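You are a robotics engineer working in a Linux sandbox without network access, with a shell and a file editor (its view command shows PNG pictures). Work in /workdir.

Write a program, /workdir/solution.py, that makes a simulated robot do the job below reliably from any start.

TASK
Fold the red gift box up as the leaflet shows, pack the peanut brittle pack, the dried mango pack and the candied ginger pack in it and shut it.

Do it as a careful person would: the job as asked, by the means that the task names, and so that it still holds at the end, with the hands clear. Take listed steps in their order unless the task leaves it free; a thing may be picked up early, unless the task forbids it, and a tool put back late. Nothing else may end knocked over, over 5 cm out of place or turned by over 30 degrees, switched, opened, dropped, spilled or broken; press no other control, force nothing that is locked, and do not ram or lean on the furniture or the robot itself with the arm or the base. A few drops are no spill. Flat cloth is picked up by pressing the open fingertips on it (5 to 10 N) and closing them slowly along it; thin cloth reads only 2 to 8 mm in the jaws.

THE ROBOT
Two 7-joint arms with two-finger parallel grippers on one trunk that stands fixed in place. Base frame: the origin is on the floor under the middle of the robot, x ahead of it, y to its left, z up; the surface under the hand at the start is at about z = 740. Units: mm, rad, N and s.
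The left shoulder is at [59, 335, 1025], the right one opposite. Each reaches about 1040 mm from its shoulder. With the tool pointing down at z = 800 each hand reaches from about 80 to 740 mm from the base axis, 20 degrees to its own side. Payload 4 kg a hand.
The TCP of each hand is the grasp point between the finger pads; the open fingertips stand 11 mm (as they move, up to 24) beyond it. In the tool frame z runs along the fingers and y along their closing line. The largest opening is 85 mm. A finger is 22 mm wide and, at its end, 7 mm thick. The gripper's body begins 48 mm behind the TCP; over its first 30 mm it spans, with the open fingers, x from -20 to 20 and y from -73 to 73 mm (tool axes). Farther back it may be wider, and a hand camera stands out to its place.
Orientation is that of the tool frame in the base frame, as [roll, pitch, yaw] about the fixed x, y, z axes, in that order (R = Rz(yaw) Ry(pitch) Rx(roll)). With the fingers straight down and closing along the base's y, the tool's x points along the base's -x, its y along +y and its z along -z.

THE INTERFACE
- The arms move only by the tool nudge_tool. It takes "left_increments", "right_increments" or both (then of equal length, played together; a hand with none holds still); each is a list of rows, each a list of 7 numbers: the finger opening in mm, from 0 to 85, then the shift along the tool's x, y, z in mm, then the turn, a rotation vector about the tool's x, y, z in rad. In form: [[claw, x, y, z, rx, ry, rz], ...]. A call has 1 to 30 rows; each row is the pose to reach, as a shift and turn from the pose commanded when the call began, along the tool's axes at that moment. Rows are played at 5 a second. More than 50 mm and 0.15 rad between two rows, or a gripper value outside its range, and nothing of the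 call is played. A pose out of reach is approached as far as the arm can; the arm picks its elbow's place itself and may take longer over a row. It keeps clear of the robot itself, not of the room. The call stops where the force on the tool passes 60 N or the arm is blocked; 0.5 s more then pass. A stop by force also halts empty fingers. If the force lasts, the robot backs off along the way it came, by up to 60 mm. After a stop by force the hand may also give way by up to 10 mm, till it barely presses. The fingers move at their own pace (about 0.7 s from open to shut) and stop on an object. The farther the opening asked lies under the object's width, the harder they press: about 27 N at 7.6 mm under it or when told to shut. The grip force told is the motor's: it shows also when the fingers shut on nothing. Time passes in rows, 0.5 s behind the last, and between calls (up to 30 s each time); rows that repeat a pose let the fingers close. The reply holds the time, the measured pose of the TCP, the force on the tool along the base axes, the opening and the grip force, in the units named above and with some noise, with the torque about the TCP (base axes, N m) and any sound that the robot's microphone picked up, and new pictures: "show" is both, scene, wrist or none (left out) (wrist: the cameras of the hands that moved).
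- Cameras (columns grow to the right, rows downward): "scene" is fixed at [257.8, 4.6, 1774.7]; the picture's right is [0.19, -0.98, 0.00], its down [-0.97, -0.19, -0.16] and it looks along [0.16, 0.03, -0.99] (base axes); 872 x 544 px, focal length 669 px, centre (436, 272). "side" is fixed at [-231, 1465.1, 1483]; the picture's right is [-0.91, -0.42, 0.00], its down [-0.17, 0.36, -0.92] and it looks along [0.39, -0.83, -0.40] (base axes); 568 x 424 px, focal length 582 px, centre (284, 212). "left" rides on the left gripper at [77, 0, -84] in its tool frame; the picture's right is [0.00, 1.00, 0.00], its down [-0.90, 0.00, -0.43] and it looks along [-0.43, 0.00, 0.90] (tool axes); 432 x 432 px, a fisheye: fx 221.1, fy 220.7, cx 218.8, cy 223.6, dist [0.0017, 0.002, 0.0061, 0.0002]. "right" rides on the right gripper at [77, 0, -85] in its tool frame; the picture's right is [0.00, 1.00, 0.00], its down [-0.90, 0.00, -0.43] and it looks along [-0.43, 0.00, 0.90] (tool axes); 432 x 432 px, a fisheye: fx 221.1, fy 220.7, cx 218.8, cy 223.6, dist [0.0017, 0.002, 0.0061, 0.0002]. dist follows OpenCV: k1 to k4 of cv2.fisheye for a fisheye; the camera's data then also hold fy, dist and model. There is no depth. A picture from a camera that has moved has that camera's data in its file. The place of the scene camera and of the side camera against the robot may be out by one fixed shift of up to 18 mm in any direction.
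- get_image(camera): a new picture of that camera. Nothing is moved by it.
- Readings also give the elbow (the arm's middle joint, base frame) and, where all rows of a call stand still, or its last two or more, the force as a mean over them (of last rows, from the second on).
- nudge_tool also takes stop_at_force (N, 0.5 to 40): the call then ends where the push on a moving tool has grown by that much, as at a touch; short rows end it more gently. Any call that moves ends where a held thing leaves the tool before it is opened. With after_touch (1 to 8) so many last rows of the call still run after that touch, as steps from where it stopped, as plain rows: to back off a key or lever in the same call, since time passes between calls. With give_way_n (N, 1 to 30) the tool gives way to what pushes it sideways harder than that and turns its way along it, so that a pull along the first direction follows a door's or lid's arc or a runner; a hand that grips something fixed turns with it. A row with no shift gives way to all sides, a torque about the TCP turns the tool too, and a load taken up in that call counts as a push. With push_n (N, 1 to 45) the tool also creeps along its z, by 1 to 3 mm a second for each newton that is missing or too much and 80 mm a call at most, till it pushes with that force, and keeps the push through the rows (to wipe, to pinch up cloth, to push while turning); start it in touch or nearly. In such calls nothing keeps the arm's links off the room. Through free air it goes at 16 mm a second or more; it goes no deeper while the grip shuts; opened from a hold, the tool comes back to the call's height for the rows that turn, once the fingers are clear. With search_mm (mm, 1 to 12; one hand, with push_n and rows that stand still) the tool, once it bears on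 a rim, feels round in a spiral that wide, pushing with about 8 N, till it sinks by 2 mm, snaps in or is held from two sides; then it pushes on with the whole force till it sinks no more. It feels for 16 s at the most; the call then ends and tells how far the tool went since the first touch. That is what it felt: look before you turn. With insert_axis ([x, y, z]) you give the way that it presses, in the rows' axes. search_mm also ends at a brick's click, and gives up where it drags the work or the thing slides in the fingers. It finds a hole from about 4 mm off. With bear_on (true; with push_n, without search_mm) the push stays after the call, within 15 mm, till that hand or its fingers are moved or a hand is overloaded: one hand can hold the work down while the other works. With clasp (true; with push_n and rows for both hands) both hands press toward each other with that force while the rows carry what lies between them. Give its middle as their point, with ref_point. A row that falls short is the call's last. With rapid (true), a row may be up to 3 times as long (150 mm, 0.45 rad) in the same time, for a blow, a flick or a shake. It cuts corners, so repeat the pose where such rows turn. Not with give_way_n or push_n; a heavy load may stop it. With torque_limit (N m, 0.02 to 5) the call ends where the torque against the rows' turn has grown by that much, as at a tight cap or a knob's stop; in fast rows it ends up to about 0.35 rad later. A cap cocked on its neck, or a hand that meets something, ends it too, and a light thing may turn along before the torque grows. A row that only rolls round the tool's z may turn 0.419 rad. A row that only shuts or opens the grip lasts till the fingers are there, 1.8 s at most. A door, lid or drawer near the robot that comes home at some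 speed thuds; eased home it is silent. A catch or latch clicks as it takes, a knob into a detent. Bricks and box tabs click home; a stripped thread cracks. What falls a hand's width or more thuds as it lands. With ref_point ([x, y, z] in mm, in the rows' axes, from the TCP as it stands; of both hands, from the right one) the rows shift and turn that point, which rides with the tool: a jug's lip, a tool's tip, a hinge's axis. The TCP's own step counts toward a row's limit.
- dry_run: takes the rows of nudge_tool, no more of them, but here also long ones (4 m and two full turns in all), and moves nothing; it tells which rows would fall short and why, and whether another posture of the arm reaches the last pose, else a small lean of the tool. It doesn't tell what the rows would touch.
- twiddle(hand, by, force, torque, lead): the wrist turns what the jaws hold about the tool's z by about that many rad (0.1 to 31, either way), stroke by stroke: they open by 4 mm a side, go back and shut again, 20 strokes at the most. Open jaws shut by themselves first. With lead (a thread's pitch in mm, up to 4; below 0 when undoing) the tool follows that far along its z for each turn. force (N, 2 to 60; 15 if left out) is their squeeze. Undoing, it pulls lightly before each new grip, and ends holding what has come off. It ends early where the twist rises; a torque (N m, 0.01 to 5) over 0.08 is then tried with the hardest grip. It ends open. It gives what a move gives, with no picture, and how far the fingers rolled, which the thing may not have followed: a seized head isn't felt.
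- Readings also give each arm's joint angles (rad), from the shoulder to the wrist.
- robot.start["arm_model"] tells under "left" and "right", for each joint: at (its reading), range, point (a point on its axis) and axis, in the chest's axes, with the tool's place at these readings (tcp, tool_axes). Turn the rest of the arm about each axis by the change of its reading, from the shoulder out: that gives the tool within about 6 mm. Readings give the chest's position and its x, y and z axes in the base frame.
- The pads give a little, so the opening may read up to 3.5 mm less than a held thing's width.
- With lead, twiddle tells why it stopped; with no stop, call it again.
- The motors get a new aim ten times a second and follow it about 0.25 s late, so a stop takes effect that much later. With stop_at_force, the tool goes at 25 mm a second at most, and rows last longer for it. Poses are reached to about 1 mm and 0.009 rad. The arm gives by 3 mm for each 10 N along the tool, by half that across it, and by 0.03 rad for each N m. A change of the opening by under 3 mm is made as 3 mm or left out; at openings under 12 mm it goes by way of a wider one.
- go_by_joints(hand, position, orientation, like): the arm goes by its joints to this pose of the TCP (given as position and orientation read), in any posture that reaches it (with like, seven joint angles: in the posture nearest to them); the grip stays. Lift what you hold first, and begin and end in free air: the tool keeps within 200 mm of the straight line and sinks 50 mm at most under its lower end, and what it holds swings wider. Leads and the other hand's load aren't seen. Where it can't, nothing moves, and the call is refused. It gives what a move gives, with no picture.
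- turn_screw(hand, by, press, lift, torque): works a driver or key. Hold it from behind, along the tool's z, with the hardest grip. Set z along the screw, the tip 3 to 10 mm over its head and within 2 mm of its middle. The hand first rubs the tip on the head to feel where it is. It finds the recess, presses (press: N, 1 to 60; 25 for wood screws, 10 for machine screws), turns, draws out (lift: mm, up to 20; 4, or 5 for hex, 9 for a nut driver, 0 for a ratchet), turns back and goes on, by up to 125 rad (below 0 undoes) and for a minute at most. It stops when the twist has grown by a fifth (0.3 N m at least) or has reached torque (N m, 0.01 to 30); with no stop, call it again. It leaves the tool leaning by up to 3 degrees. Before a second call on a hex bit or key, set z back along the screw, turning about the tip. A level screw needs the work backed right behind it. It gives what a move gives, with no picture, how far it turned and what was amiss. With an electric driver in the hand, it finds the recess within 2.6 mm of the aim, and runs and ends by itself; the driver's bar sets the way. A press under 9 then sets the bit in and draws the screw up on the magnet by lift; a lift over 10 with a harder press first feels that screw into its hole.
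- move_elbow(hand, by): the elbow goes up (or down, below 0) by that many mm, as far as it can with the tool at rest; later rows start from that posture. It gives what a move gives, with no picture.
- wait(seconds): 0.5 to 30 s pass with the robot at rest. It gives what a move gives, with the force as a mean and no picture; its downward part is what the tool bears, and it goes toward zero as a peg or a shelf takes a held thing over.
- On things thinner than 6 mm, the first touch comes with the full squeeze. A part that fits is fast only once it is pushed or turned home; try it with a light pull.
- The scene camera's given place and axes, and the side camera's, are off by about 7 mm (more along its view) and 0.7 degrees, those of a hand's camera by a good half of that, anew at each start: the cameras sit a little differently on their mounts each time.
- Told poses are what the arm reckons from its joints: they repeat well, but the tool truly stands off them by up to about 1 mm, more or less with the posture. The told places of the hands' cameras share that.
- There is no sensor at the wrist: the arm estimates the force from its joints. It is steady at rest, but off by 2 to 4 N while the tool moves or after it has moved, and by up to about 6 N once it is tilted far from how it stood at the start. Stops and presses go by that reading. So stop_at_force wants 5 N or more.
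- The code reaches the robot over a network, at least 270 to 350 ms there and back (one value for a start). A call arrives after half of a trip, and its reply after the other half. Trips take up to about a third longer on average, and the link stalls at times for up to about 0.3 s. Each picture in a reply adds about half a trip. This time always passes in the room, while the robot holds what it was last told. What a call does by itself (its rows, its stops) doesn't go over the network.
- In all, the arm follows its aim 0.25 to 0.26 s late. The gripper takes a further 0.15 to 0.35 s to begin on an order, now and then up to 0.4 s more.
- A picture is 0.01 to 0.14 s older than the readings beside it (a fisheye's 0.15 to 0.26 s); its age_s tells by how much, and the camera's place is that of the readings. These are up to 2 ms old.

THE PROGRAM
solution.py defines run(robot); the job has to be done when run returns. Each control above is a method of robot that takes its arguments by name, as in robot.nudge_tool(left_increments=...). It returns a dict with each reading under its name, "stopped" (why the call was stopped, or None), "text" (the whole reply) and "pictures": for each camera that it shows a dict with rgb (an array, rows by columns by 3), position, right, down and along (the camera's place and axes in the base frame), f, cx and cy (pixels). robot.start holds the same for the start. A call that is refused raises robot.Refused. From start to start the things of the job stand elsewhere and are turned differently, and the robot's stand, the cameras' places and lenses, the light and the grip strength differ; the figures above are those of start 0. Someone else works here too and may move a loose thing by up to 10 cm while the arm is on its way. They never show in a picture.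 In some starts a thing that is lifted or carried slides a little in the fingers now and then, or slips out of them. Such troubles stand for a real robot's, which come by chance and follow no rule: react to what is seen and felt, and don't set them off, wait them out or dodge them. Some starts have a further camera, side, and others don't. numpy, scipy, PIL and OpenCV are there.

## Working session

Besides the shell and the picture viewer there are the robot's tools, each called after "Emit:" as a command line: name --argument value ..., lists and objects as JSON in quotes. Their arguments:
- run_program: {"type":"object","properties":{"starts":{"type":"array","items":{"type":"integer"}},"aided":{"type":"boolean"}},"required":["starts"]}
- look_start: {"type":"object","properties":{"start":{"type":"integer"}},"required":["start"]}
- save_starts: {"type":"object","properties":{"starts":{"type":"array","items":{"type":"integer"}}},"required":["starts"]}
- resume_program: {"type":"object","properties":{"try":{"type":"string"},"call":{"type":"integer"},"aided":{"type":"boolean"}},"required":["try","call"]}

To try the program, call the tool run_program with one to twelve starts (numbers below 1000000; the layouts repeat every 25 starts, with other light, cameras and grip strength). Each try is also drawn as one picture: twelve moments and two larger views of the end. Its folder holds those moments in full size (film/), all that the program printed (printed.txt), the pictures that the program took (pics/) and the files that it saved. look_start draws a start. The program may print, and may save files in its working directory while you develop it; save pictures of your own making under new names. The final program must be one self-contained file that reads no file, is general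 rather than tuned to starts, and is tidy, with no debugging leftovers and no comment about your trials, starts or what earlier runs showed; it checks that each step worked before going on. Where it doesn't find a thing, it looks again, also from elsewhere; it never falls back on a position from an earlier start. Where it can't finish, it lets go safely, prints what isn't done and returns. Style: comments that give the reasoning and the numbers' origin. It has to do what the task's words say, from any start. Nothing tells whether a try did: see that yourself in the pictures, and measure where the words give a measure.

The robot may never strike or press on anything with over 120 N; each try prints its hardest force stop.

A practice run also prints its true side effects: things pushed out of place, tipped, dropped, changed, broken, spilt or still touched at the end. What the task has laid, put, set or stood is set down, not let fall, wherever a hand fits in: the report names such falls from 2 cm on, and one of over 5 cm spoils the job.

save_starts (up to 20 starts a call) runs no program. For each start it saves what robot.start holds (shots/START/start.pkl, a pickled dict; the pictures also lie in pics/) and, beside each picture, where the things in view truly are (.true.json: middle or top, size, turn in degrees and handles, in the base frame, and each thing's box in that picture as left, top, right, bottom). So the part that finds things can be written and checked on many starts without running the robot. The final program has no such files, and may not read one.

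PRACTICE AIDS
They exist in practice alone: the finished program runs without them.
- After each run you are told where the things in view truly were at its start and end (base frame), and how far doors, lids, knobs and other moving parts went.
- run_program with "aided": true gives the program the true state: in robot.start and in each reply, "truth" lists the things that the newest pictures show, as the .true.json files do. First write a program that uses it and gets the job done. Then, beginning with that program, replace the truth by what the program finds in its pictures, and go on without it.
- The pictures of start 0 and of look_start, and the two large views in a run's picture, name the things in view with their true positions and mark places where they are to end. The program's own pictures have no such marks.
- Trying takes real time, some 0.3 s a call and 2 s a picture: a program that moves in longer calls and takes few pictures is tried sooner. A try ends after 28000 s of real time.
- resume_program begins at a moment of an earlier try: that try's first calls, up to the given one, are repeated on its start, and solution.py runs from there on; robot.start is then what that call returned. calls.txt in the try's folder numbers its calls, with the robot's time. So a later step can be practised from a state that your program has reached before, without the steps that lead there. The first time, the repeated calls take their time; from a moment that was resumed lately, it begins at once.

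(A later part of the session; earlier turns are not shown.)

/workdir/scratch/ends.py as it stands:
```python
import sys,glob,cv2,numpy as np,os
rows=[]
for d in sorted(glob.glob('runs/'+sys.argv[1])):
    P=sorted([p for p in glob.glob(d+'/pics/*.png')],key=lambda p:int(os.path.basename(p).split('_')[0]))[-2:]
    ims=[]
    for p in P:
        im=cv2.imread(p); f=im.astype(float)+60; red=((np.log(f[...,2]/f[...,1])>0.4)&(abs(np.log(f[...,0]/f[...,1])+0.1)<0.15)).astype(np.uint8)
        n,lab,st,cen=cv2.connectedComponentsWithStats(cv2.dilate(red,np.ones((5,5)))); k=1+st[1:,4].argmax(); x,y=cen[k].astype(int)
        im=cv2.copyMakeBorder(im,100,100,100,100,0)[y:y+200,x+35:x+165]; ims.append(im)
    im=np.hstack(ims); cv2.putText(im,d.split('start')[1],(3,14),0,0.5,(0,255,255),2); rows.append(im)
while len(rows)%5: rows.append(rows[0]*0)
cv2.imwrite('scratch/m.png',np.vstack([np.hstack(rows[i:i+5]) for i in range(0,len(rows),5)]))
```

Emit:
run_program --starts '[242,243,244,245,246,247,248,249,250,266]'

```text
start 242: the program ran to its end; ended at 837 s after 407 calls; force stops 0; side effects: none; picture: runs/073_start242/film.png
truly, at the start (base frame, mm): red gift box middle [434.0, 312.0, 741.0], turned 169.0 degrees; peanut brittle pack middle [491.0, -106.0, 758.0], turned 114.0 degrees; red gift box inside top [433.0, 310.0, 743.0], turned 169.0 degrees; dried mango pack middle [420.0, -138.0, 758.0], turned 114.0 degrees; candied ginger pack middle [349.0, -171.0, 758.0], turned 114.0 degrees; red gift box left side middle [547.0, 290.0, 741.0], turned to 0.0 degrees (shut 90.0, open 0.0); red gift box left front ear middle [566.0, 388.0, 741.0], turned to -0.0 degrees (shut 90.0, open 0.0); red gift box front wall middle [453.0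, 409.0, 741.0], turned to -0.0 degrees (shut 90.0, open 0.0); red gift box left back ear middle [529.0, 194.0, 741.0], turned to 0.0 degrees (shut 90.0, open 0.0); red gift box wall top middle [458.0, 435.0, 741.0], turned to -0.0 degrees (shut 90.0, open 0.0); red gift box back wall middle [415.0, 216.0, 741.0], turned to -0.0 degrees (shut 90.0, open 0.0); red gift box inner wall middle [463.0, 462.0, 741.0], turned to 0.0 degrees (shut 90.0, open 0.0); sweets board middle [420.0, -138.0, 744.0], turned 114.0 degrees; red gift box right side middle [320.0, 334.0, 741.0], turned to 0.0 degrees (shut 90.0, open 0.0); red gift box left lid wing middle [500.0, 101.0, 741.0], turned to 0.0 degrees (shut 90.0, open 0.0); red gift box right front ear middle [339.0, 432.0, 741.0], turned to -0.0 degrees (shut 90.0, open 0.0)
truly, at the end (base frame, mm): red gift box middle [441.0, 288.0, 741.0], turned 172.0 degrees; peanut brittle pack middle [490.0, 271.0, 753.0], turned 81.0 degrees; red gift box inside top [441.0, 287.0, 743.0], turned 172.0 degrees; dried mango pack middle [449.0, 280.0, 753.0], turned 81.0 degrees; candied ginger pack middle [386.0, 288.0, 753.0], turned 84.0 degrees; red gift box wall top middle [451.0, 359.0, 790.0], turned to 83.3 degrees (shut 90.0, open 0.0); red gift box right front ear middle [390.0, 368.0, 766.0], turned to 89.6 degrees (shut 90.0, open 0.0); red gift box front wall middle [452.0, 362.0, 766.0], turned to 89.4 degrees (shut 90.0, open 0.0); red gift box inner wall middle [451.0, 355.0, 767.0], turned to 95.8 degrees (shut 90.0, open 0.0); red gift box lid flap middle [450.0, 351.0, 768.0], turned to 86.4 degrees (shut 90.0, open 0.0); red gift box right back ear middle [367.0, 227.0, 766.0], turned to 89.4 degrees (shut 90.0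, open 0.0); red gift box back wall middle [430.0, 214.0, 766.0], turned to 87.4 degrees (shut 90.0, open 0.0); red gift box left front ear middle [513.0, 350.0, 766.0], turned to 89.6 degrees (shut 90.0, open 0.0); red gift box lid middle [440.0, 281.0, 789.0], turned to 93.3 degrees (shut 90.0, open 0.0); red gift box right lid wing middle [355.0, 296.0, 770.0], turned to 92.9 degrees (shut 90.0, open 0.0); red gift box right side middle [350.0, 302.0, 766.0], turned to 89.5 degrees (shut 90.0, open 0.0)
truly, parts that move: red gift box left side turns from 90 (shut) to 0 (open) degrees: 0 at the start, 0 to 160 on the way, 89.5 at the end; red gift box left front ear turns from 90 (shut) to 0 (open) degrees: -0 at the start, -75.7 to 149 on the way, 89.6 at the end; red gift box front wall turns from 90 (shut) to 0 (open) degrees: -0 at the start, -0.1 to 90.6 on the way, 89.4 at the end; red gift box left back ear turns from 90 (shut) to 0 (open) degrees: 0 at the start, -75.7 to 147.4 on the way, 89.4 at the end; red gift box wall top turns from 90 (shut) to 0 (open) degrees: -0 at the start, -0 to 83.4 on the way, 83.3 at the end; red gift box back wall turns from 90 (shut) to 0 (open) degrees: -0 at the start, -0.9 to 90.5 on the way, 87.4 at the end; red gift box inner wall turns from 90 (shut) to 0 (open) degrees: 0 at the start, 0 to 124.3 on the way, 95.8 at the end; red gift box right side turns from 90 (shut) to 0 (open) degrees: 0 at the start, 0 to 159.7 on the way, 89.5 at the end

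start 243: the program ran to its end; ended at 869 s after 404 calls; force stops 0; side effects: none; picture: runs/073_start243/film.png
truly, at the start (base frame, mm): red gift box middle [389.0, 187.0, 741.0], turned -179.0 degrees; peanut brittle pack middle [263.0, -282.0, 758.0], turned -107.0 degrees; red gift box inside top [389.0, 186.0, 743.0], turned -179.0 degrees; dried mango pack middle [337.0, -305.0, 758.0], turned -107.0 degrees; candied ginger pack middle [412.0, -327.0, 758.0], turned -107.0 degrees; red gift box back wall middle [390.0, 89.0, 741.0], turned to -0.0 degrees (shut 90.0, open 0.0); gift box leaflet middle [668.0, 91.0, 873.0], turned -85.0 degrees; red gift box left back ear middle [505.0, 91.0, 741.0], turned to 0.0 degrees (shut 90.0, open 0.0); red gift box left side middle [505.0, 188.0, 741.0], turned to 0.0 degrees (shut 90.0, open 0.0); sweets board middle [337.0, -305.0, 744.0], turned -107.0 degrees; red gift box lid middle [391.0, -4.0, 741.0], turned to -0.0 degrees (shut 90.0, open 0.0); red gift box left lid wing middle [496.0, -6.0, 741.0], turned to 0.0 degrees (shut 90.0, open 0.0); red gift box lid flap middle [392.0, -92.0, 741.0], turned to 0.0 degrees (shut 90.0, open 0.0); red gift box right back ear middle [275.0, 88.0, 741.0], turned to 0.0 degrees (shut 90.0, open 0.0); red gift box front wall middle [388.0, 286.0, 741.0], turned to -0.0 degrees (shut 90.0, open 0.0); red gift box left front ear middle [504.0, 288.0, 741.0], turned to -0.0 degrees (shut 90.0, open 0.0)
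truly, at the end (base frame, mm): red gift box middle [371.0, 129.0, 741.0], turned 171.0 degrees; peanut brittle pack middle [420.0, 113.0, 753.0], turned 80.0 degrees; red gift box inside top [371.0, 127.0, 743.0], turned 171.0 degrees; dried mango pack middle [378.0, 119.0, 753.0], turned -100.0 degrees; candied ginger pack middle [315.0, 127.0, 753.0], turned -98.0 degrees; red gift box wall top middle [382.0, 199.0, 790.0], turned to 89.0 degrees (shut 90.0, open 0.0); red gift box right front ear middle [320.0, 208.0, 766.0], turned to 89.6 degrees (shut 90.0, open 0.0); red gift box front wall middle [382.0, 202.0, 766.0], turned to 89.4 degrees (shut 90.0, open 0.0); red gift box inner wall middle [381.0, 195.0, 766.0], turned to 90.1 degrees (shut 90.0, open 0.0); red gift box lid flap middle [381.0, 191.0, 768.0], turned to 86.4 degrees (shut 90.0, open 0.0); red gift box right back ear middle [297.0, 68.0, 766.0], turned to 89.4 degrees (shut 90.0, open 0.0); red gift box back wall middle [360.0, 54.0, 766.0], turned to 87.4 degrees (shut 90.0, open 0.0); red gift box left front ear middle [444.0, 190.0, 766.0], turned to 89.6 degrees (shut 90.0, open 0.0); red gift box lid middle [370.0, 122.0, 789.0], turned to 93.3 degrees (shut 90.0, open 0.0); red gift box right lid wing middle [286.0, 137.0, 770.0], turned to 94.5 degrees (shut 90.0, open 0.0); red gift box right side middle [281.0, 142.0, 766.0], turned to 89.5 degrees (shut 90.0, open 0.0)
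truly, parts that move: red gift box back wall turns from 90 (shut) to 0 (open) degrees: -0 at the start, -0.8 to 90.6 on the way, 87.4 at the end; red gift box left back ear turns from 90 (shut) to 0 (open) degrees: 0 at the start, -76 to 147 on the way, 89.4 at the end; red gift box left side turns from 90 (shut) to 0 (open) degrees: 0 at the start, 0 to 160.1 on the way, 89.5 at the end; red gift box lid turns from 90 (shut) to 0 (open) degrees: -0 at the start, -2.5 to 93.3 on the way, 93.3 at the end; red gift box left lid wing turns from 90 (shut) to 0 (open) degrees: 0 at the start, 0 to 164.4 on the way, 93.8 at the end; red gift box lid flap turns from 90 (shut) to 0 (open) degrees: 0 at the start, -4.6 to 131.1 on the way, 86.4 at the end; red gift box right back ear turns from 90 (shut) to 0 (open) degrees: 0 at the start, -76.4 to 148.9 on the way, 89.4 at the end; red gift box front wall turns from 90 (shut) to 0 (open) degrees: -0 at the start, -0.1 to 90.6 on the way, 89.4 at the end

start 244: the program ran to its end; ended at 832 s after 393 calls; force stops 0; side effects: none; picture: runs/073_start244/film.png
truly, at the start (base frame, mm): red gift box middle [492.0, 180.0, 741.0], turned -177.0 degrees; peanut brittle pack middle [591.0, -284.0, 758.0], turned 83.0 degrees; red gift box inside top [492.0, 178.0, 743.0], turned -177.0 degrees; dried mango pack middle [513.0, -275.0, 758.0], turned 83.0 degrees; candied ginger pack middle [436.0, -266.0, 758.0], turned 83.0 degrees; sweets board middle [513.0, -275.0, 744.0], turned 83.0 degrees; red gift box back wall middle [496.0, 82.0, 741.0], turned to -0.0 degrees (shut 90.0, open 0.0); red gift box right back ear middle [381.0, 77.0, 741.0], turned to 0.0 degrees (shut 90.0, open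 0.0); red gift box lid flap middle [504.0, -99.0, 741.0], turned to 0.0 degrees (shut 90.0, open 0.0); red gift box right side middle [376.0, 175.0, 741.0], turned to 0.0 degrees (shut 90.0, open 0.0); red gift box lid middle [500.0, -11.0, 741.0], turned to -0.0 degrees (shut 90.0, open 0.0); red gift box right lid wing middle [395.0, -19.0, 741.0], turned to 0.0 degrees (shut 90.0, open 0.0); red gift box left back ear middle [612.0, 88.0, 741.0], turned to 0.0 degrees (shut 90.0, open 0.0); red gift box left side middle [607.0, 185.0, 741.0], turned to 0.0 degrees (shut 90.0, open 0.0); red gift box front wall middle [487.0, 278.0, 741.0], turned to -0.0 degrees (shut 90.0, open 0.0); red gift box right front ear middle [372.0, 275.0, 741.0], turned to -0.0 degrees (shut 90.0, open 0.0)
truly, at the end (base frame, mm): red gift box middle [495.0, 155.0, 741.0], turned 173.0 degrees; peanut brittle pack middle [545.0, 138.0, 753.0], turned 83.0 degrees; red gift box inside top [495.0, 154.0, 743.0], turned 173.0 degrees; dried mango pack middle [504.0, 148.0, 753.0], turned 83.0 degrees; candied ginger pack middle [439.0, 155.0, 753.0], turned 83.0 degrees; red gift box wall top middle [504.0, 226.0, 790.0], turned to 88.1 degrees (shut 90.0, open 0.0); red gift box right front ear middle [442.0, 233.0, 766.0], turned to 89.6 degrees (shut 90.0, open 0.0); red gift box front wall middle [504.0, 229.0, 766.0], turned to 89.4 degrees (shut 90.0, open 0.0); red gift box lid flap middle [503.0, 217.0, 771.0], turned to 87.2 degrees (shut 90.0, open 0.0); red gift box inner wall middle [503.0, 222.0, 766.0], turned to 91.1 degrees (shut 90.0, open 0.0); red gift box right back ear middle [422.0, 93.0, 766.0], turned to 89.4 degrees (shut 90.0, open 0.0); red gift box back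 wall middle [486.0, 81.0, 766.0], turned to 87.4 degrees (shut 90.0, open 0.0); red gift box left front ear middle [566.0, 218.0, 766.0], turned to 89.6 degrees (shut 90.0, open 0.0); red gift box lid middle [494.0, 148.0, 790.0], turned to 92.3 degrees (shut 90.0, open 0.0); red gift box right lid wing middle [410.0, 162.0, 772.0], turned to 94.3 degrees (shut 90.0, open 0.0); red gift box left back ear middle [550.0, 77.0, 766.0], turned to 89.4 degrees (shut 90.0, open 0.0)
truly, parts that move: red gift box back wall turns from 90 (shut) to 0 (open) degrees: -0 at the start, -0.9 to 90.6 on the way, 87.4 at the end; red gift box right back ear turns from 90 (shut) to 0 (open) degrees: 0 at the start, -75.4 to 147.9 on the way, 89.4 at the end; red gift box lid flap turns from 90 (shut) to 0 (open) degrees: 0 at the start, -4.7 to 130.6 on the way, 87.2 at the end; red gift box right side turns from 90 (shut) to 0 (open) degrees: 0 at the start, 0 to 159.9 on the way, 89.5 at the end; red gift box lid turns from 90 (shut) to 0 (open) degrees: -0 at the start, -2.9 to 92.3 on the way, 92.3 at the end; red gift box right lid wing turns from 90 (shut) to 0 (open) degrees: 0 at the start, 0 to 165.3 on the way, 94.3 at the end; red gift box left back ear turns from 90 (shut) to 0 (open) degrees: 0 at the start, -72.6 to 147.8 on the way, 89.4 at the end; red gift box left side turns from 90 (shut) to 0 (open) degrees: 0 at the start, 0 to 159 on the way, 89.5 at the end

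start 245: the program ran to its end; ended at 858 s after 407 calls; force stops 0; side effects: none; picture: runs/073_start245/film.png
truly, at the start (base frame, mm): red gift box middle [345.0, 207.0, 741.0], turned 171.0 degrees; peanut brittle pack middle [400.0, -228.0, 758.0], turned 83.0 degrees; red gift box inside top [344.0, 205.0, 743.0], turned 171.0 degrees; dried mango pack middle [322.0, -219.0, 758.0], turned 83.0 degrees; candied ginger pack middle [245.0, -210.0, 758.0], turned 83.0 degrees; red gift box left side middle [459.0, 188.0, 741.0], turned to 0.0 degrees (shut 90.0, open 0.0); red gift box left front ear middle [475.0, 287.0, 741.0], turned to -0.0 degrees (shut 90.0, open 0.0); red gift box left back ear middle [443.0, 92.0, 741.0], turned to 0.0 degrees (shut 90.0, open 0.0); red gift box front wall middle [360.0, 304.0, 741.0], turned to -0.0 degrees (shut 90.0, open 0.0); red gift box wall top middle [365.0, 331.0, 741.0], turned to -0.0 degrees (shut 90.0, open 0.0); red gift box back wall middle [329.0, 110.0, 741.0], turned to -0.0 degrees (shut 90.0, open 0.0); red gift box inner wall middle [369.0, 357.0, 741.0], turned to -0.0 degrees (shut 90.0, open 0.0); gift box leaflet middle [730.0, 14.0, 873.0], turned -100.0 degrees; red gift box left lid wing middle [417.0, -2.0, 741.0], turned to 0.0 degrees (shut 90.0, open 0.0); sweets board middle [322.0, -219.0, 744.0], turned 83.0 degrees; red gift box lid middle [314.0, 18.0, 741.0], turned to -0.0 degrees (shut 90.0, open 0.0)
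truly, at the end (base frame, mm): red gift box middle [383.0, 196.0, 741.0], turned 172.0 degrees; peanut brittle pack middle [433.0, 179.0, 753.0], turned 81.0 degrees; red gift box inside top [383.0, 194.0, 743.0], turned 172.0 degrees; dried mango pack middle [391.0, 188.0, 753.0], turned 82.0 degrees; candied ginger pack middle [327.0, 198.0, 753.0], turned 80.0 degrees; red gift box wall top middle [394.0, 266.0, 790.0], turned to 87.7 degrees (shut 90.0, open 0.0); red gift box right front ear middle [332.0, 275.0, 766.0], turned to 89.6 degrees (shut 90.0, open 0.0); red gift box front wall middle [394.0, 270.0, 766.0], turned to 89.4 degrees (shut 90.0, open 0.0); red gift box inner wall middle [393.0, 263.0, 766.0], turned to 91.5 degrees (shut 90.0, open 0.0); red gift box lid flap middle [393.0, 258.0, 767.0], turned to 85.9 degrees (shut 90.0, open 0.0); red gift box right back ear middle [309.0, 135.0, 766.0], turned to 89.4 degrees (shut 90.0, open 0.0); red gift box back wall middle [372.0, 122.0, 766.0], turned to 87.5 degrees (shut 90.0, open 0.0); red gift box left front ear middle [456.0, 257.0, 766.0], turned to 89.6 degrees (shut 90.0, open 0.0); red gift box lid middle [382.0, 189.0, 788.0], turned to 93.8 degrees (shut 90.0, open 0.0); red gift box right lid wing middle [299.0, 204.0, 770.0], turned to 96.3 degrees (shut 90.0, open 0.0); red gift box right side middle [293.0, 210.0, 766.0], turned to 89.5 degrees (shut 90.0, open 0.0)
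truly, parts that move: red gift box left side turns from 90 (shut) to 0 (open) degrees: 0 at the start, 0 to 160.1 on the way, 89.5 at the end; red gift box left front ear turns from 90 (shut) to 0 (open) degrees: -0 at the start, -76 to 148 on the way, 89.6 at the end; red gift box left back ear turns from 90 (shut) to 0 (open) degrees: 0 at the start, -76 to 149 on the way, 89.4 at the end; red gift box front wall turns from 90 (shut) to 0 (open) degrees: -0 at the start, -0.1 to 90.6 on the way, 89.4 at the end; red gift box wall top turns from 90 (shut) to 0 (open) degrees: -0 at the start, -0.4 to 89.4 on the way, 87.7 at the end; red gift box back wall turns from 90 (shut) to 0 (open) degrees: -0 at the start, -0.9 to 90.6 on the way, 87.5 at the end; red gift box inner wall turns from 90 (shut) to 0 (open) degrees: -0 at the start, -0 to 124.6 on the way, 91.5 at the end; red gift box left lid wing turns from 90 (shut) to 0 (open) degrees: 0 at the start, 0 to 167 on the way, 95.3 at the end

start 246: the program ran to its end; ended at 875 s after 410 calls; force stops 0; side effects: none; picture: runs/073_start246/film.png
truly, at the start (base frame, mm): red gift box middle [612.0, 246.0, 741.0], turned 178.0 degrees; peanut brittle pack middle [570.0, -182.0, 758.0], turned -175.0 degrees; red gift box inside top [612.0, 245.0, 743.0], turned 178.0 degrees; dried mango pack middle [576.0, -259.0, 758.0], turned -175.0 degrees; candied ginger pack middle [582.0, -337.0, 758.0], turned -175.0 degrees; sweets board middle [576.0, -259.0, 744.0], turned -175.0 degrees; red gift box right back ear middle [494.0, 152.0, 741.0], turned to 0.0 degrees (shut 90.0, open 0.0); red gift box right lid wing middle [501.0, 55.0, 741.0], turned to 0.0 degrees (shut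 90.0, open 0.0); red gift box right side middle [497.0, 250.0, 741.0], turned to 0.0 degrees (shut 90.0, open 0.0); red gift box back wall middle [609.0, 148.0, 741.0], turned to -0.0 degrees (shut 90.0, open 0.0); red gift box lid middle [606.0, 55.0, 741.0], turned to -0.0 degrees (shut 90.0, open 0.0); red gift box lid flap middle [604.0, -33.0, 741.0], turned to 0.0 degrees (shut 90.0, open 0.0); yellow t-shirt middle [841.0, -317.0, 772.0], its own corners (two of the hem, then the upper outer ends) [[739.0, -344.0, 742.0], [828.0, -359.0, 741.0], [914.0, -389.0, 743.0], [803.0, -224.0, 741.0]], the middle of its top edge [937.0, -283.0, 749.0], 23% lying open; red gift box right front ear middle [500.0, 350.0, 741.0], turned to -0.0 degrees (shut 90.0, open 0.0); red gift box left lid wing middle [712.0, 49.0, 741.0], turned to 0.0 degrees (shut 90.0, open 0.0); red gift box left back ear middle [725.0, 145.0, 741.0], turned to 0.0 degrees (shut 90.0, open 0.0)
truly, at the end (base frame, mm): red gift box middle [555.0, 223.0, 741.0], turned 173.0 degrees; peanut brittle pack middle [605.0, 206.0, 753.0], turned -97.0 degrees; red gift box inside top [554.0, 222.0, 743.0], turned 173.0 degrees; dried mango pack middle [562.0, 217.0, 753.0], turned -98.0 degrees; candied ginger pack middle [498.0, 223.0, 753.0], turned -96.0 degrees; red gift box wall top middle [563.0, 294.0, 790.0], turned to 83.2 degrees (shut 90.0, open 0.0); red gift box right front ear middle [501.0, 301.0, 766.0], turned to 89.6 degrees (shut 90.0, open 0.0); red gift box front wall middle [563.0, 297.0, 766.0], turned to 89.4 degrees (shut 90.0, open 0.0); red gift box inner wall middle [563.0, 290.0, 767.0], turned to 95.9 degrees (shut 90.0, open 0.0); red gift box lid flap middle [562.0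, 286.0, 768.0], turned to 86.3 degrees (shut 90.0, open 0.0); red gift box right back ear middle [482.0, 161.0, 766.0], turned to 89.4 degrees (shut 90.0, open 0.0); red gift box back wall middle [546.0, 149.0, 766.0], turned to 87.4 degrees (shut 90.0, open 0.0); red gift box left front ear middle [625.0, 286.0, 766.0], turned to 89.6 degrees (shut 90.0, open 0.0); red gift box lid middle [554.0, 216.0, 788.0], turned to 93.4 degrees (shut 90.0, open 0.0); red gift box right lid wing middle [469.0, 229.0, 770.0], turned to 94.4 degrees (shut 90.0, open 0.0); red gift box right side middle [464.0, 234.0, 766.0], turned to 89.5 degrees (shut 90.0, open 0.0)
truly, parts that move: red gift box right back ear turns from 90 (shut) to 0 (open) degrees: 0 at the start, -75.4 to 148.9 on the way, 89.4 at the end; red gift box right lid wing turns from 90 (shut) to 0 (open) degrees: 0 at the start, 0 to 165.2 on the way, 94.4 at the end; red gift box right side turns from 90 (shut) to 0 (open) degrees: 0 at the start, 0 to 159.9 on the way, 89.5 at the end; red gift box back wall turns from 90 (shut) to 0 (open) degrees: -0 at the start, -0.9 to 90.5 on the way, 87.4 at the end; red gift box lid turns from 90 (shut) to 0 (open) degrees: -0 at the start, -2.9 to 93.4 on the way, 93.4 at the end; red gift box lid flap turns from 90 (shut) to 0 (open) degrees: 0 at the start, -4.8 to 130.9 on the way, 86.3 at the end; red gift box right front ear turns from 90 (shut) to 0 (open) degrees: -0 at the start, -75.5 to 145.2 on the way, 89.6 at the end; red gift box left lid wing turns from 90 (shut) to 0 (open) degrees: 0 at the start, 0 to 165.1 on the way, 94.2 at the end

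start 247: the program ran to its end; ended at 881 s after 433 calls; force stops 0; side effects: none; picture: runs/073_start247/film.png
truly, at the start (base frame, mm): red gift box middle [378.0, 314.0, 741.0], turned -147.0 degrees; peanut brittle pack middle [461.0, -219.0, 758.0], turned 42.0 degrees; red gift box inside top [379.0, 312.0, 743.0], turned -147.0 degrees; dried mango pack middle [409.0, -161.0, 758.0], turned 42.0 degrees; candied ginger pack middle [357.0, -103.0, 758.0], turned 42.0 degrees; red gift box back wall middle [432.0, 231.0, 741.0], turned to -0.0 degrees (shut 90.0, open 0.0); red gift box left back ear middle [528.0, 295.0, 741.0], turned to 0.0 degrees (shut 90.0, open 0.0); sweets board middle [409.0, -161.0, 744.0], turned 42.0 degrees; red gift box left side middle [475.0, 377.0, 741.0], turned to 0.0 degrees (shut 90.0, open 0.0); red gift box lid flap middle [531.0, 79.0, 741.0], turned to 0.0 degrees (shut 90.0, open 0.0); red gift box lid middle [483.0, 153.0, 741.0], turned to -0.0 degrees (shut 90.0, open 0.0); red gift box left lid wing middle [572.0, 208.0, 741.0], turned to 0.0 degrees (shut 90.0, open 0.0); yellow t-shirt middle [691.0, -267.0, 772.0], its own corners (two of the hem, then the upper outer ends) [[589.0, -294.0, 742.0], [678.0, -309.0, 741.0], [764.0, -339.0, 743.0], [653.0, -174.0, 741.0]], the middle of its top edge [787.0, -233.0, 749.0], 23% lying open; red gift box right back ear middle [335.0, 169.0, 741.0], turned to 0.0 degrees (shut 90.0, open 0.0); gift box leaflet middle [709.0, 141.0, 873.0], turned -96.0 degrees; red gift box front wall middle [325.0, 396.0, 741.0], turned to -0.0 degrees (shut 90.0, open 0.0)
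truly, at the end (base frame, mm): red gift box middle [405.0, 276.0, 741.0], turned -173.0 degrees; peanut brittle pack middle [457.0, 271.0, 753.0], turned 97.0 degrees; red gift box inside top [405.0, 275.0, 743.0], turned -173.0 degrees; dried mango pack middle [413.0, 271.0, 753.0], turned 97.0 degrees; candied ginger pack middle [351.0, 261.0, 753.0], turned 98.0 degrees; red gift box wall top middle [396.0, 347.0, 790.0], turned to 82.6 degrees (shut 90.0, open 0.0); red gift box right front ear middle [334.0, 339.0, 766.0], turned to 89.6 degrees (shut 90.0, open 0.0); red gift box front wall middle [396.0, 350.0, 766.0], turned to 89.4 degrees (shut 90.0, open 0.0); red gift box inner wall middle [397.0, 343.0, 767.0], turned to 96.4 degrees (shut 90.0, open 0.0); red gift box lid flap middle [397.0, 338.0, 768.0], turned to 86.2 degrees (shut 90.0, open 0.0); red gift box right back ear middle [349.0, 198.0, 766.0], turned to 89.4 degrees (shut 90.0, open 0.0); red gift box back wall middle [414.0, 202.0, 766.0], turned to 87.4 degrees (shut 90.0, open 0.0); red gift box left front ear middle [458.0, 354.0, 766.0], turned to 89.6 degrees (shut 90.0, open 0.0); red gift box lid middle [406.0, 269.0, 788.0], turned to 93.5 degrees (shut 90.0, open 0.0); red gift box right lid wing middle [320.0, 261.0, 770.0], turned to 93.7 degrees (shut 90.0, open 0.0); red gift box right side middle [314.0, 265.0, 766.0], turned to 89.5 degrees (shut 90.0, open 0.0)
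truly, parts that move: red gift box back wall turns from 90 (shut) to 0 (open) degrees: -0 at the start, -0.9 to 90.5 on the way, 87.4 at the end; red gift box left back ear turns from 90 (shut) to 0 (open) degrees: 0 at the start, -76.4 to 147.6 on the way, 89.4 at the end; red gift box left side turns from 90 (shut) to 0 (open) degrees: 0 at the start, 0 to 160.2 on the way, 89.5 at the end; red gift box lid flap turns from 90 (shut) to 0 (open) degrees: 0 at the start, -5 to 130 on the way, 86.2 at the end; red gift box lid turns from 90 (shut) to 0 (open) degrees: -0 at the start, -2.9 to 93.5 on the way, 93.5 at the end; red gift box left lid wing turns from 90 (shut) to 0 (open) degrees: 0 at the start, 0 to 163.6 on the way, 93.1 at the end; red gift box right back ear turns from 90 (shut) to 0 (open) degrees: 0 at the start, -75.1 to 148.6 on the way, 89.4 at the end; red gift box front wall turns from 90 (shut) to 0 (open) degrees: -0 at the start, -0.1 to 90.6 on the way, 89.4 at the end

start 248: the program ran to its end; ended at 914 s after 469 calls; force stops 0; side effects: none; picture: runs/073_start248/film.png
truly, at the start (base frame, mm): red gift box middle [348.0, 150.0, 741.0], turned -164.0 degrees; peanut brittle pack middle [363.0, -212.0, 758.0], turned 162.0 degrees; red gift box inside top [349.0, 149.0, 743.0], turned -164.0 degrees; dried mango pack middle [339.0, -286.0, 758.0], turned 162.0 degrees; candied ginger pack middle [314.0, -360.0, 758.0], turned 162.0 degrees; gift box leaflet middle [696.0, -33.0, 873.0], turned -103.0 degrees; red gift box left lid wing middle [503.0, -8.0, 741.0], turned to 0.0 degrees (shut 90.0, open 0.0); red gift box left back ear middle [486.0, 88.0, 741.0], turned to 0.0 degrees (shut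 90.0, open 0.0); yellow t-shirt middle [691.0, -417.0, 772.0], its own corners (two of the hem, then the upper outer ends) [[589.0, -444.0, 742.0], [678.0, -458.0, 741.0], [764.0, -489.0, 743.0], [653.0, -323.0, 741.0]], the middle of its top edge [787.0, -383.0, 749.0], 23% lying open; sweets board middle [339.0, -286.0, 744.0], turned 162.0 degrees; red gift box lid middle [401.0, -34.0, 741.0], turned to -0.0 degrees (shut 90.0, open 0.0); red gift box back wall middle [375.0, 56.0, 741.0], turned to -0.0 degrees (shut 90.0, open 0.0); red gift box left side middle [460.0, 182.0, 741.0], turned to 0.0 degrees (shut 90.0, open 0.0); red gift box lid flap middle [425.0, -119.0, 741.0], turned to 0.0 degrees (shut 90.0, open 0.0); red gift box right lid wing middle [300.0, -65.0, 741.0], turned to 0.0 degrees (shut 90.0, open 0.0); red gift box left front ear middle [432.0, 278.0, 741.0], turned to -0.0 degrees (shut 90.0, open 0.0)
truly, at the end (base frame, mm): red gift box middle [427.0, 154.0, 741.0], turned 169.0 degrees; peanut brittle pack middle [478.0, 136.0, 753.0], turned 80.0 degrees; red gift box inside top [427.0, 153.0, 743.0], turned 169.0 degrees; dried mango pack middle [437.0, 150.0, 753.0], turned 80.0 degrees; candied ginger pack middle [372.0, 157.0, 753.0], turned 79.0 degrees; red gift box wall top middle [441.0, 224.0, 790.0], turned to 86.8 degrees (shut 90.0, open 0.0); red gift box right front ear middle [380.0, 236.0, 766.0], turned to 89.6 degrees (shut 90.0, open 0.0); red gift box front wall middle [442.0, 227.0, 766.0], turned to 89.4 degrees (shut 90.0, open 0.0); red gift box inner wall middle [441.0, 220.0, 766.0], turned to 92.4 degrees (shut 90.0, open 0.0); red gift box lid flap middle [440.0, 216.0, 768.0], turned to 86.3 degrees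 (shut 90.0, open 0.0); red gift box right back ear middle [350.0, 98.0, 766.0], turned to 89.4 degrees (shut 90.0, open 0.0); red gift box back wall middle [412.0, 81.0, 766.0], turned to 87.4 degrees (shut 90.0, open 0.0); red gift box left front ear middle [502.0, 211.0, 766.0], turned to 89.6 degrees (shut 90.0, open 0.0); red gift box lid middle [426.0, 147.0, 788.0], turned to 93.4 degrees (shut 90.0, open 0.0); red gift box right lid wing middle [343.0, 167.0, 770.0], turned to 95.1 degrees (shut 90.0, open 0.0); red gift box right side middle [337.0, 172.0, 766.0], turned to 89.6 degrees (shut 90.0, open 0.0)
truly, parts that move: red gift box left lid wing turns from 90 (shut) to 0 (open) degrees: 0 at the start, 0 to 166.1 on the way, 94.7 at the end; red gift box left back ear turns from 90 (shut) to 0 (open) degrees: 0 at the start, -75.4 to 146.9 on the way, 89.4 at the end; red gift box lid turns from 90 (shut) to 0 (open) degrees: -0 at the start, -0 to 93.4 on the way, 93.4 at the end; red gift box back wall turns from 90 (shut) to 0 (open) degrees: -0 at the start, -0.9 to 90.6 on the way, 87.4 at the end; red gift box left side turns from 90 (shut) to 0 (open) degrees: 0 at the start, 0 to 159.9 on the way, 89.6 at the end; red gift box lid flap turns from 90 (shut) to 0 (open) degrees: 0 at the start, -6.3 to 128.4 on the way, 86.3 at the end; red gift box right lid wing turns from 90 (shut) to 0 (open) degrees: 0 at the start, 0 to 166.9 on the way, 95.1 at the end; red gift box left front ear turns from 90 (shut) to 0 (open) degrees: -0 at the start, -75.5 to 148.8 on the way, 89.6 at the end
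folding the near side: the edge slid off the pad

start 249: the program ran to its end; ended at 876 s after 423 calls; force stops 0; side effects: none; picture: runs/073_start249/film.png
truly, at the start (base frame, mm): red gift box middle [452.0, 236.0, 741.0], turned 164.0 degrees; peanut brittle pack middle [488.0, -197.0, 758.0], turned 74.0 degrees; red gift box inside top [452.0, 235.0, 743.0], turned 164.0 degrees; dried mango pack middle [413.0, -175.0, 758.0], turned 74.0 degrees; candied ginger pack middle [338.0, -154.0, 758.0], turned 74.0 degrees; yellow t-shirt middle [691.0, -317.0, 772.0], its own corners (two of the hem, then the upper outer ends) [[589.0, -344.0, 742.0], [678.0, -358.0, 741.0], [764.0, -389.0, 743.0], [653.0, -223.0, 741.0]], the middle of its top edge [787.0, -283.0, 749.0], 23% lying open; red gift box left side middle [563.0, 204.0, 741.0], turned to 0.0 degrees (shut 90.0, open 0.0); red gift box left back ear middle [536.0, 110.0, 741.0], turned to 0.0 degrees (shut 90.0, open 0.0); red gift box back wall middle [425.0, 142.0, 741.0], turned to -0.0 degrees (shut 90.0, open 0.0); sweets board middle [413.0, -175.0, 744.0], turned 74.0 degrees; red gift box left front ear middle [592.0, 300.0, 741.0], turned to -0.0 degrees (shut 90.0, open 0.0); gift box leaflet middle [718.0, 64.0, 873.0], turned -91.0 degrees; red gift box front wall middle [480.0, 331.0, 741.0], turned to -0.0 degrees (shut 90.0, open 0.0); red gift box wall top middle [488.0, 357.0, 741.0], turned to -0.0 degrees (shut 90.0, open 0.0); red gift box left lid wing middle [499.0, 20.0, 741.0], turned to 0.0 degrees (shut 90.0, open 0.0); red gift box lid middle [398.0, 53.0, 741.0], turned to -0.0 degrees (shut 90.0, open 0.0)
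truly, at the end (base frame, mm): red gift box middle [426.0, 259.0, 741.0], turned 165.0 degrees; peanut brittle pack middle [473.0, 235.0, 753.0], turned 74.0 degrees; red gift box inside top [425.0, 257.0, 743.0], turned 165.0 degrees; dried mango pack middle [432.0, 249.0, 753.0], turned 74.0 degrees; candied ginger pack middle [369.0, 265.0, 753.0], turned 76.0 degrees; red gift box wall top middle [444.0, 327.0, 790.0], turned to 83.6 degrees (shut 90.0, open 0.0); red gift box right front ear middle [384.0, 343.0, 766.0], turned to 89.6 degrees (shut 90.0, open 0.0); red gift box front wall middle [445.0, 330.0, 766.0], turned to 89.4 degrees (shut 90.0, open 0.0); red gift box inner wall middle [443.0, 324.0, 767.0], turned to 95.5 degrees (shut 90.0, open 0.0); red gift box lid flap middle [442.0, 319.0, 768.0], turned to 86.3 degrees (shut 90.0, open 0.0); red gift box right back ear middle [345.0, 207.0, 766.0], turned to 89.4 degrees (shut 90.0, open 0.0); red gift box back wall middle [406.0, 186.0, 766.0], turned to 87.4 degrees (shut 90.0, open 0.0); red gift box left front ear middle [504.0, 311.0, 766.0], turned to 89.6 degrees (shut 90.0, open 0.0); red gift box lid middle [424.0, 252.0, 788.0], turned to 93.4 degrees (shut 90.0, open 0.0); red gift box right lid wing middle [342.0, 277.0, 770.0], turned to 94.1 degrees (shut 90.0, open 0.0); red gift box right side middle [337.0, 283.0, 766.0], turned to 89.5 degrees (shut 90.0, open 0.0)
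truly, parts that move: red gift box left side turns from 90 (shut) to 0 (open) degrees: 0 at the start, 0 to 159.8 on the way, 89.5 at the end; red gift box left back ear turns from 90 (shut) to 0 (open) degrees: 0 at the start, -75.1 to 147 on the way, 89.4 at the end; red gift box back wall turns from 90 (shut) to 0 (open) degrees: -0 at the start, -0.9 to 90.6 on the way, 87.4 at the end; red gift box left front ear turns from 90 (shut) to 0 (open) degrees: -0 at the start, -75.1 to 146.3 on the way, 89.6 at the end; red gift box front wall turns from 90 (shut) to 0 (open) degrees: -0 at the start, -0.1 to 90.6 on the way, 89.4 at the end; red gift box wall top turns from 90 (shut) to 0 (open) degrees: -0 at the start, -0 to 83.8 on the way, 83.6 at the end; red gift box left lid wing turns from 90 (shut) to 0 (open) degrees: 0 at the start, 0 to 164.6 on the way, 93.6 at the end; red gift box lid turns from 90 (shut) to 0 (open) degrees: -0 at the start, -3 to 93.4 on the way, 93.4 at the end

start 250: the program ran to its end; ended at 869 s after 409 calls; force stops 0; side effects: none; picture: runs/073_start250/film.png
truly, at the start (base frame, mm): red gift box middle [404.0, 297.0, 741.0], turned -175.0 degrees; peanut brittle pack middle [481.0, -138.0, 758.0], turned 163.0 degrees; red gift box inside top [404.0, 296.0, 743.0], turned -175.0 degrees; dried mango pack middle [459.0, -213.0, 758.0], turned 163.0 degrees; candied ginger pack middle [436.0, -288.0, 758.0], turned 163.0 degrees; sweets board middle [459.0, -213.0, 744.0], turned 163.0 degrees; red gift box left side middle [519.0, 306.0, 741.0], turned to 0.0 degrees (shut 90.0, open 0.0); red gift box left front ear middle [511.0, 406.0, 741.0], turned to -0.0 degrees (shut 90.0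, open 0.0); red gift box left back ear middle [527.0, 209.0, 741.0], turned to 0.0 degrees (shut 90.0, open 0.0); red gift box front wall middle [396.0, 395.0, 741.0], turned to -0.0 degrees (shut 90.0, open 0.0); gift box leaflet middle [726.0, 165.0, 873.0], turned -91.0 degrees; red gift box back wall middle [412.0, 199.0, 741.0], turned to -0.0 degrees (shut 90.0, open 0.0); red gift box lid flap middle [426.0, 18.0, 741.0], turned to 0.0 degrees (shut 90.0, open 0.0); red gift box wall top middle [394.0, 423.0, 741.0], turned to -0.0 degrees (shut 90.0, open 0.0); yellow t-shirt middle [741.0, -267.0, 772.0], its own corners (two of the hem, then the upper outer ends) [[639.0, -294.0, 742.0], [728.0, -308.0, 741.0], [814.0, -339.0, 743.0], [703.0, -173.0, 741.0]], the middle of its top edge [837.0, -233.0, 749.0], 23% lying open; red gift box inner wall middle [392.0, 449.0, 741.0], turned to 0.0 degrees (shut 90.0, open 0.0)
truly, at the end (base frame, mm): red gift box middle [422.0, 270.0, 741.0], turned -172.0 degrees; peanut brittle pack middle [475.0, 267.0, 753.0], turned 98.0 degrees; red gift box inside top [422.0, 269.0, 743.0], turned -172.0 degrees; dried mango pack middle [432.0, 266.0, 753.0], turned 98.0 degrees; candied ginger pack middle [368.0, 253.0, 753.0], turned 99.0 degrees; red gift box wall top middle [412.0, 341.0, 790.0], turned to 81.7 degrees (shut 90.0, open 0.0); red gift box right front ear middle [350.0, 332.0, 766.0], turned to 89.6 degrees (shut 90.0, open 0.0); red gift box front wall middle [411.0, 344.0, 766.0], turned to 89.5 degrees (shut 90.0, open 0.0); red gift box inner wall middle [412.0, 337.0, 767.0], turned to 97.3 degrees (shut 90.0, open 0.0); red gift box lid flap middle [413.0, 332.0, 768.0], turned to 86.2 degrees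 (shut 90.0, open 0.0); red gift box right back ear middle [368.0, 191.0, 766.0], turned to 89.4 degrees (shut 90.0, open 0.0); red gift box back wall middle [432.0, 196.0, 766.0], turned to 87.4 degrees (shut 90.0, open 0.0); red gift box left front ear middle [474.0, 349.0, 766.0], turned to 89.6 degrees (shut 90.0, open 0.0); red gift box lid middle [423.0, 263.0, 788.0], turned to 93.5 degrees (shut 90.0, open 0.0); red gift box right lid wing middle [338.0, 254.0, 770.0], turned to 93.9 degrees (shut 90.0, open 0.0); red gift box right side middle [331.0, 257.0, 766.0], turned to 89.5 degrees (shut 90.0, open 0.0)
truly, parts that move: red gift box left side turns from 90 (shut) to 0 (open) degrees: 0 at the start, 0 to 160 on the way, 89.5 at the end; red gift box left front ear turns from 90 (shut) to 0 (open) degrees: -0 at the start, -75.7 to 147.8 on the way, 89.6 at the end; red gift box left back ear turns from 90 (shut) to 0 (open) degrees: 0 at the start, -75.7 to 146 on the way, 89.4 at the end; red gift box front wall turns from 90 (shut) to 0 (open) degrees: -0 at the start, -0.1 to 90.6 on the way, 89.5 at the end; red gift box back wall turns from 90 (shut) to 0 (open) degrees: -0 at the start, -0.9 to 90.6 on the way, 87.4 at the end; red gift box lid flap turns from 90 (shut) to 0 (open) degrees: 0 at the start, -5.1 to 131 on the way, 86.2 at the end; red gift box wall top turns from 90 (shut) to 0 (open) degrees: -0 at the start, -0.5 to 81.9 on the way, 81.7 at the end; red gift box inner wall turns from 90 (shut) to 0 (open) degrees: 0 at the start, 0 to 123.9 on the way, 97.3 at the end

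start 266: the program ran to its end; ended at 880 s after 430 calls; force stops 0; side effects: none; picture: runs/073_start266/film.png
truly, at the start (base frame, mm): red gift box middle [502.0, 254.0, 741.0], turned -7.0 degrees; peanut brittle pack middle [403.0, -176.0, 758.0], turned -109.0 degrees; red gift box inside top [503.0, 256.0, 743.0], turned -7.0 degrees; dried mango pack middle [477.0, -202.0, 758.0], turned -109.0 degrees; candied ginger pack middle [550.0, -228.0, 758.0], turned -109.0 degrees; sweets board middle [477.0, -202.0, 744.0], turned -109.0 degrees; red gift box left side middle [388.0, 269.0, 741.0], turned to 0.0 degrees (shut 90.0, open 0.0); red gift box back wall middle [515.0, 352.0, 741.0], turned to -0.0 degrees (shut 90.0, open 0.0); red gift box front wall middle [490.0, 157.0, 741.0], turned to -0.0 degrees (shut 90.0, open 0.0); red gift box left back ear middle [400.0, 366.0, 741.0], turned to 0.0 degrees (shut 90.0, open 0.0); red gift box left front ear middle [375.0, 170.0, 741.0], turned to -0.0 degrees (shut 90.0, open 0.0); red gift box wall top middle [487.0, 130.0, 741.0], turned to -0.0 degrees (shut 90.0, open 0.0); red gift box right side middle [617.0, 240.0, 741.0], turned to 0.0 degrees (shut 90.0, open 0.0); red gift box inner wall middle [483.0, 103.0, 741.0], turned to 0.0 degrees (shut 90.0, open 0.0); red gift box right back ear middle [629.0, 337.0, 741.0], turned to 0.0 degrees (shut 90.0, open 0.0); red gift box lid middle [526.0, 444.0, 741.0], turned to -0.0 degrees (shut 90.0, open 0.0)
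truly, at the end (base frame, mm): red gift box middle [527.0, 141.0, 741.0], turned 5.0 degrees; peanut brittle pack middle [577.0, 155.0, 753.0], turned -84.0 degrees; red gift box inside top [527.0, 143.0, 743.0], turned 5.0 degrees; dried mango pack middle [535.0, 148.0, 753.0], turned -84.0 degrees; candied ginger pack middle [471.0, 141.0, 753.0], turned -85.0 degrees; red gift box wall top middle [533.0, 70.0, 790.0], turned to 87.9 degrees (shut 90.0, open 0.0); red gift box left front ear middle [471.0, 65.0, 766.0], turned to 89.6 degrees (shut 90.0, open 0.0); red gift box front wall middle [534.0, 67.0, 766.0], turned to 89.4 degrees (shut 90.0, open 0.0); red gift box inner wall middle [533.0, 74.0, 766.0], turned to 91.2 degrees (shut 90.0, open 0.0); red gift box lid flap middle [532.0, 79.0, 768.0], turned to 86.3 degrees (shut 90.0, open 0.0); red gift box left back ear middle [456.0, 206.0, 766.0], turned to 89.4 degrees (shut 90.0, open 0.0); red gift box back wall middle [520.0, 216.0, 766.0], turned to 87.4 degrees (shut 90.0, open 0.0); red gift box right front ear middle [595.0, 76.0, 766.0], turned to 89.6 degrees (shut 90.0, open 0.0); red gift box lid middle [526.0, 148.0, 789.0], turned to 93.3 degrees (shut 90.0, open 0.0); red gift box left lid wing middle [441.0, 138.0, 770.0], turned to 92.7 degrees (shut 90.0, open 0.0); red gift box left side middle [436.0, 133.0, 766.0], turned to 89.5 degrees (shut 90.0, open 0.0)
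truly, parts that move: red gift box left side turns from 90 (shut) to 0 (open) degrees: 0 at the start, 0 to 160 on the way, 89.5 at the end; red gift box back wall turns from 90 (shut) to 0 (open) degrees: -0 at the start, -0.9 to 90.5 on the way, 87.4 at the end; red gift box front wall turns from 90 (shut) to 0 (open) degrees: -0 at the start, -0.1 to 90.7 on the way, 89.4 at the end; red gift box left back ear turns from 90 (shut) to 0 (open) degrees: 0 at the start, -75.7 to 149 on the way, 89.4 at the end; red gift box left front ear turns from 90 (shut) to 0 (open) degrees: -0 at the start, -75.8 to 149.2 on the way, 89.6 at the end; red gift box wall top turns from 90 (shut) to 0 (open) degrees: -0 at the start, -0 to 89.6 on the way, 87.9 at the end; red gift box right side turns from 90 (shut) to 0 (open) degrees: 0 at the start, 0 to 159.3 on the way, 89.5 at the end; red gift box inner wall turns from 90 (shut) to 0 (open) degrees: 0 at the start, 0 to 125 on the way, 91.2 at the end
folding the near side: the edge slid off the pad
```

```bash
cd /workdir && cmp solution.py dev/final_073.py && echo same && wc -l solution.py && python3 -m py_compile solution.py && echo compiled && grep -n -i -E "open\(|pickle|imwrite|imread|truth|# DEV|np\.load|np\.save" solution.py | head; python3 scratch/ends.py '073_*'; ls -la scratch/m.png
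```

```text
same
1620 solution.py
compiled
-rw-r--r-- 1 agent agent 960770 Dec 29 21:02 scratch/m.png
```

View /workdir/scratch/m.png

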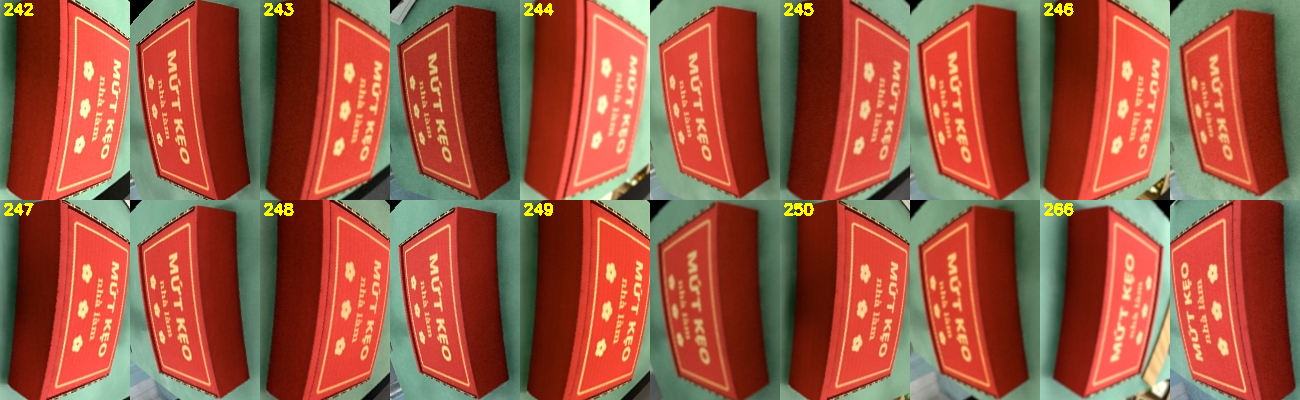

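```bash
cd /workdir && cat scratch/ends.py; ls -d */073_* 2>/dev/null; grep -n -i -E "start [0-9]|trial|earlier run|layout|practice|debug" solution.py | head
```

```text
import sys,glob,cv2,numpy as np,os
rows=[]
for d in sorted(glob.glob('runs/'+sys.argv[1])):
    P=sorted([p for p in glob.glob(d+'/pics/*.png')],key=lambda p:int(os.path.basename(p).split('_')[0]))[-2:]
    ims=[]
    for p in P:
        im=cv2.imread(p); f=im.astype(float)+60; red=((np.log(f[...,2]/f[...,1])>0.4)&(abs(np.log(f[...,0]/f[...,1])+0.1)<0.15)).astype(np.uint8)
        n,lab,st,cen=cv2.connectedComponentsWithStats(cv2.dilate(red,np.ones((5,5)))); k=1+st[1:,4].argmax(); x,y=cen[k].astype(int)
        im=cv2.copyMakeBorder(im,100,100,100,100,0)[y:y+200,x+35:x+165]; ims.append(im)
    im=np.hstack(ims); cv2.putText(im,d.split('start')[1],(3,14),0,0.5,(0,255,255),2); rows.append(im)
while len(rows)%5: rows.append(rows[0]*0)
cv2.imwrite('scratch/m.png',np.vstack([np.hstack(rows[i:i+5]) for i in range(0,len(rows),5)]))
runs/073_start242
runs/073_start243
runs/073_start244
runs/073_start245
runs/073_start246
runs/073_start247
runs/073_start248
runs/073_start249
runs/073_start250
runs/073_start266
```

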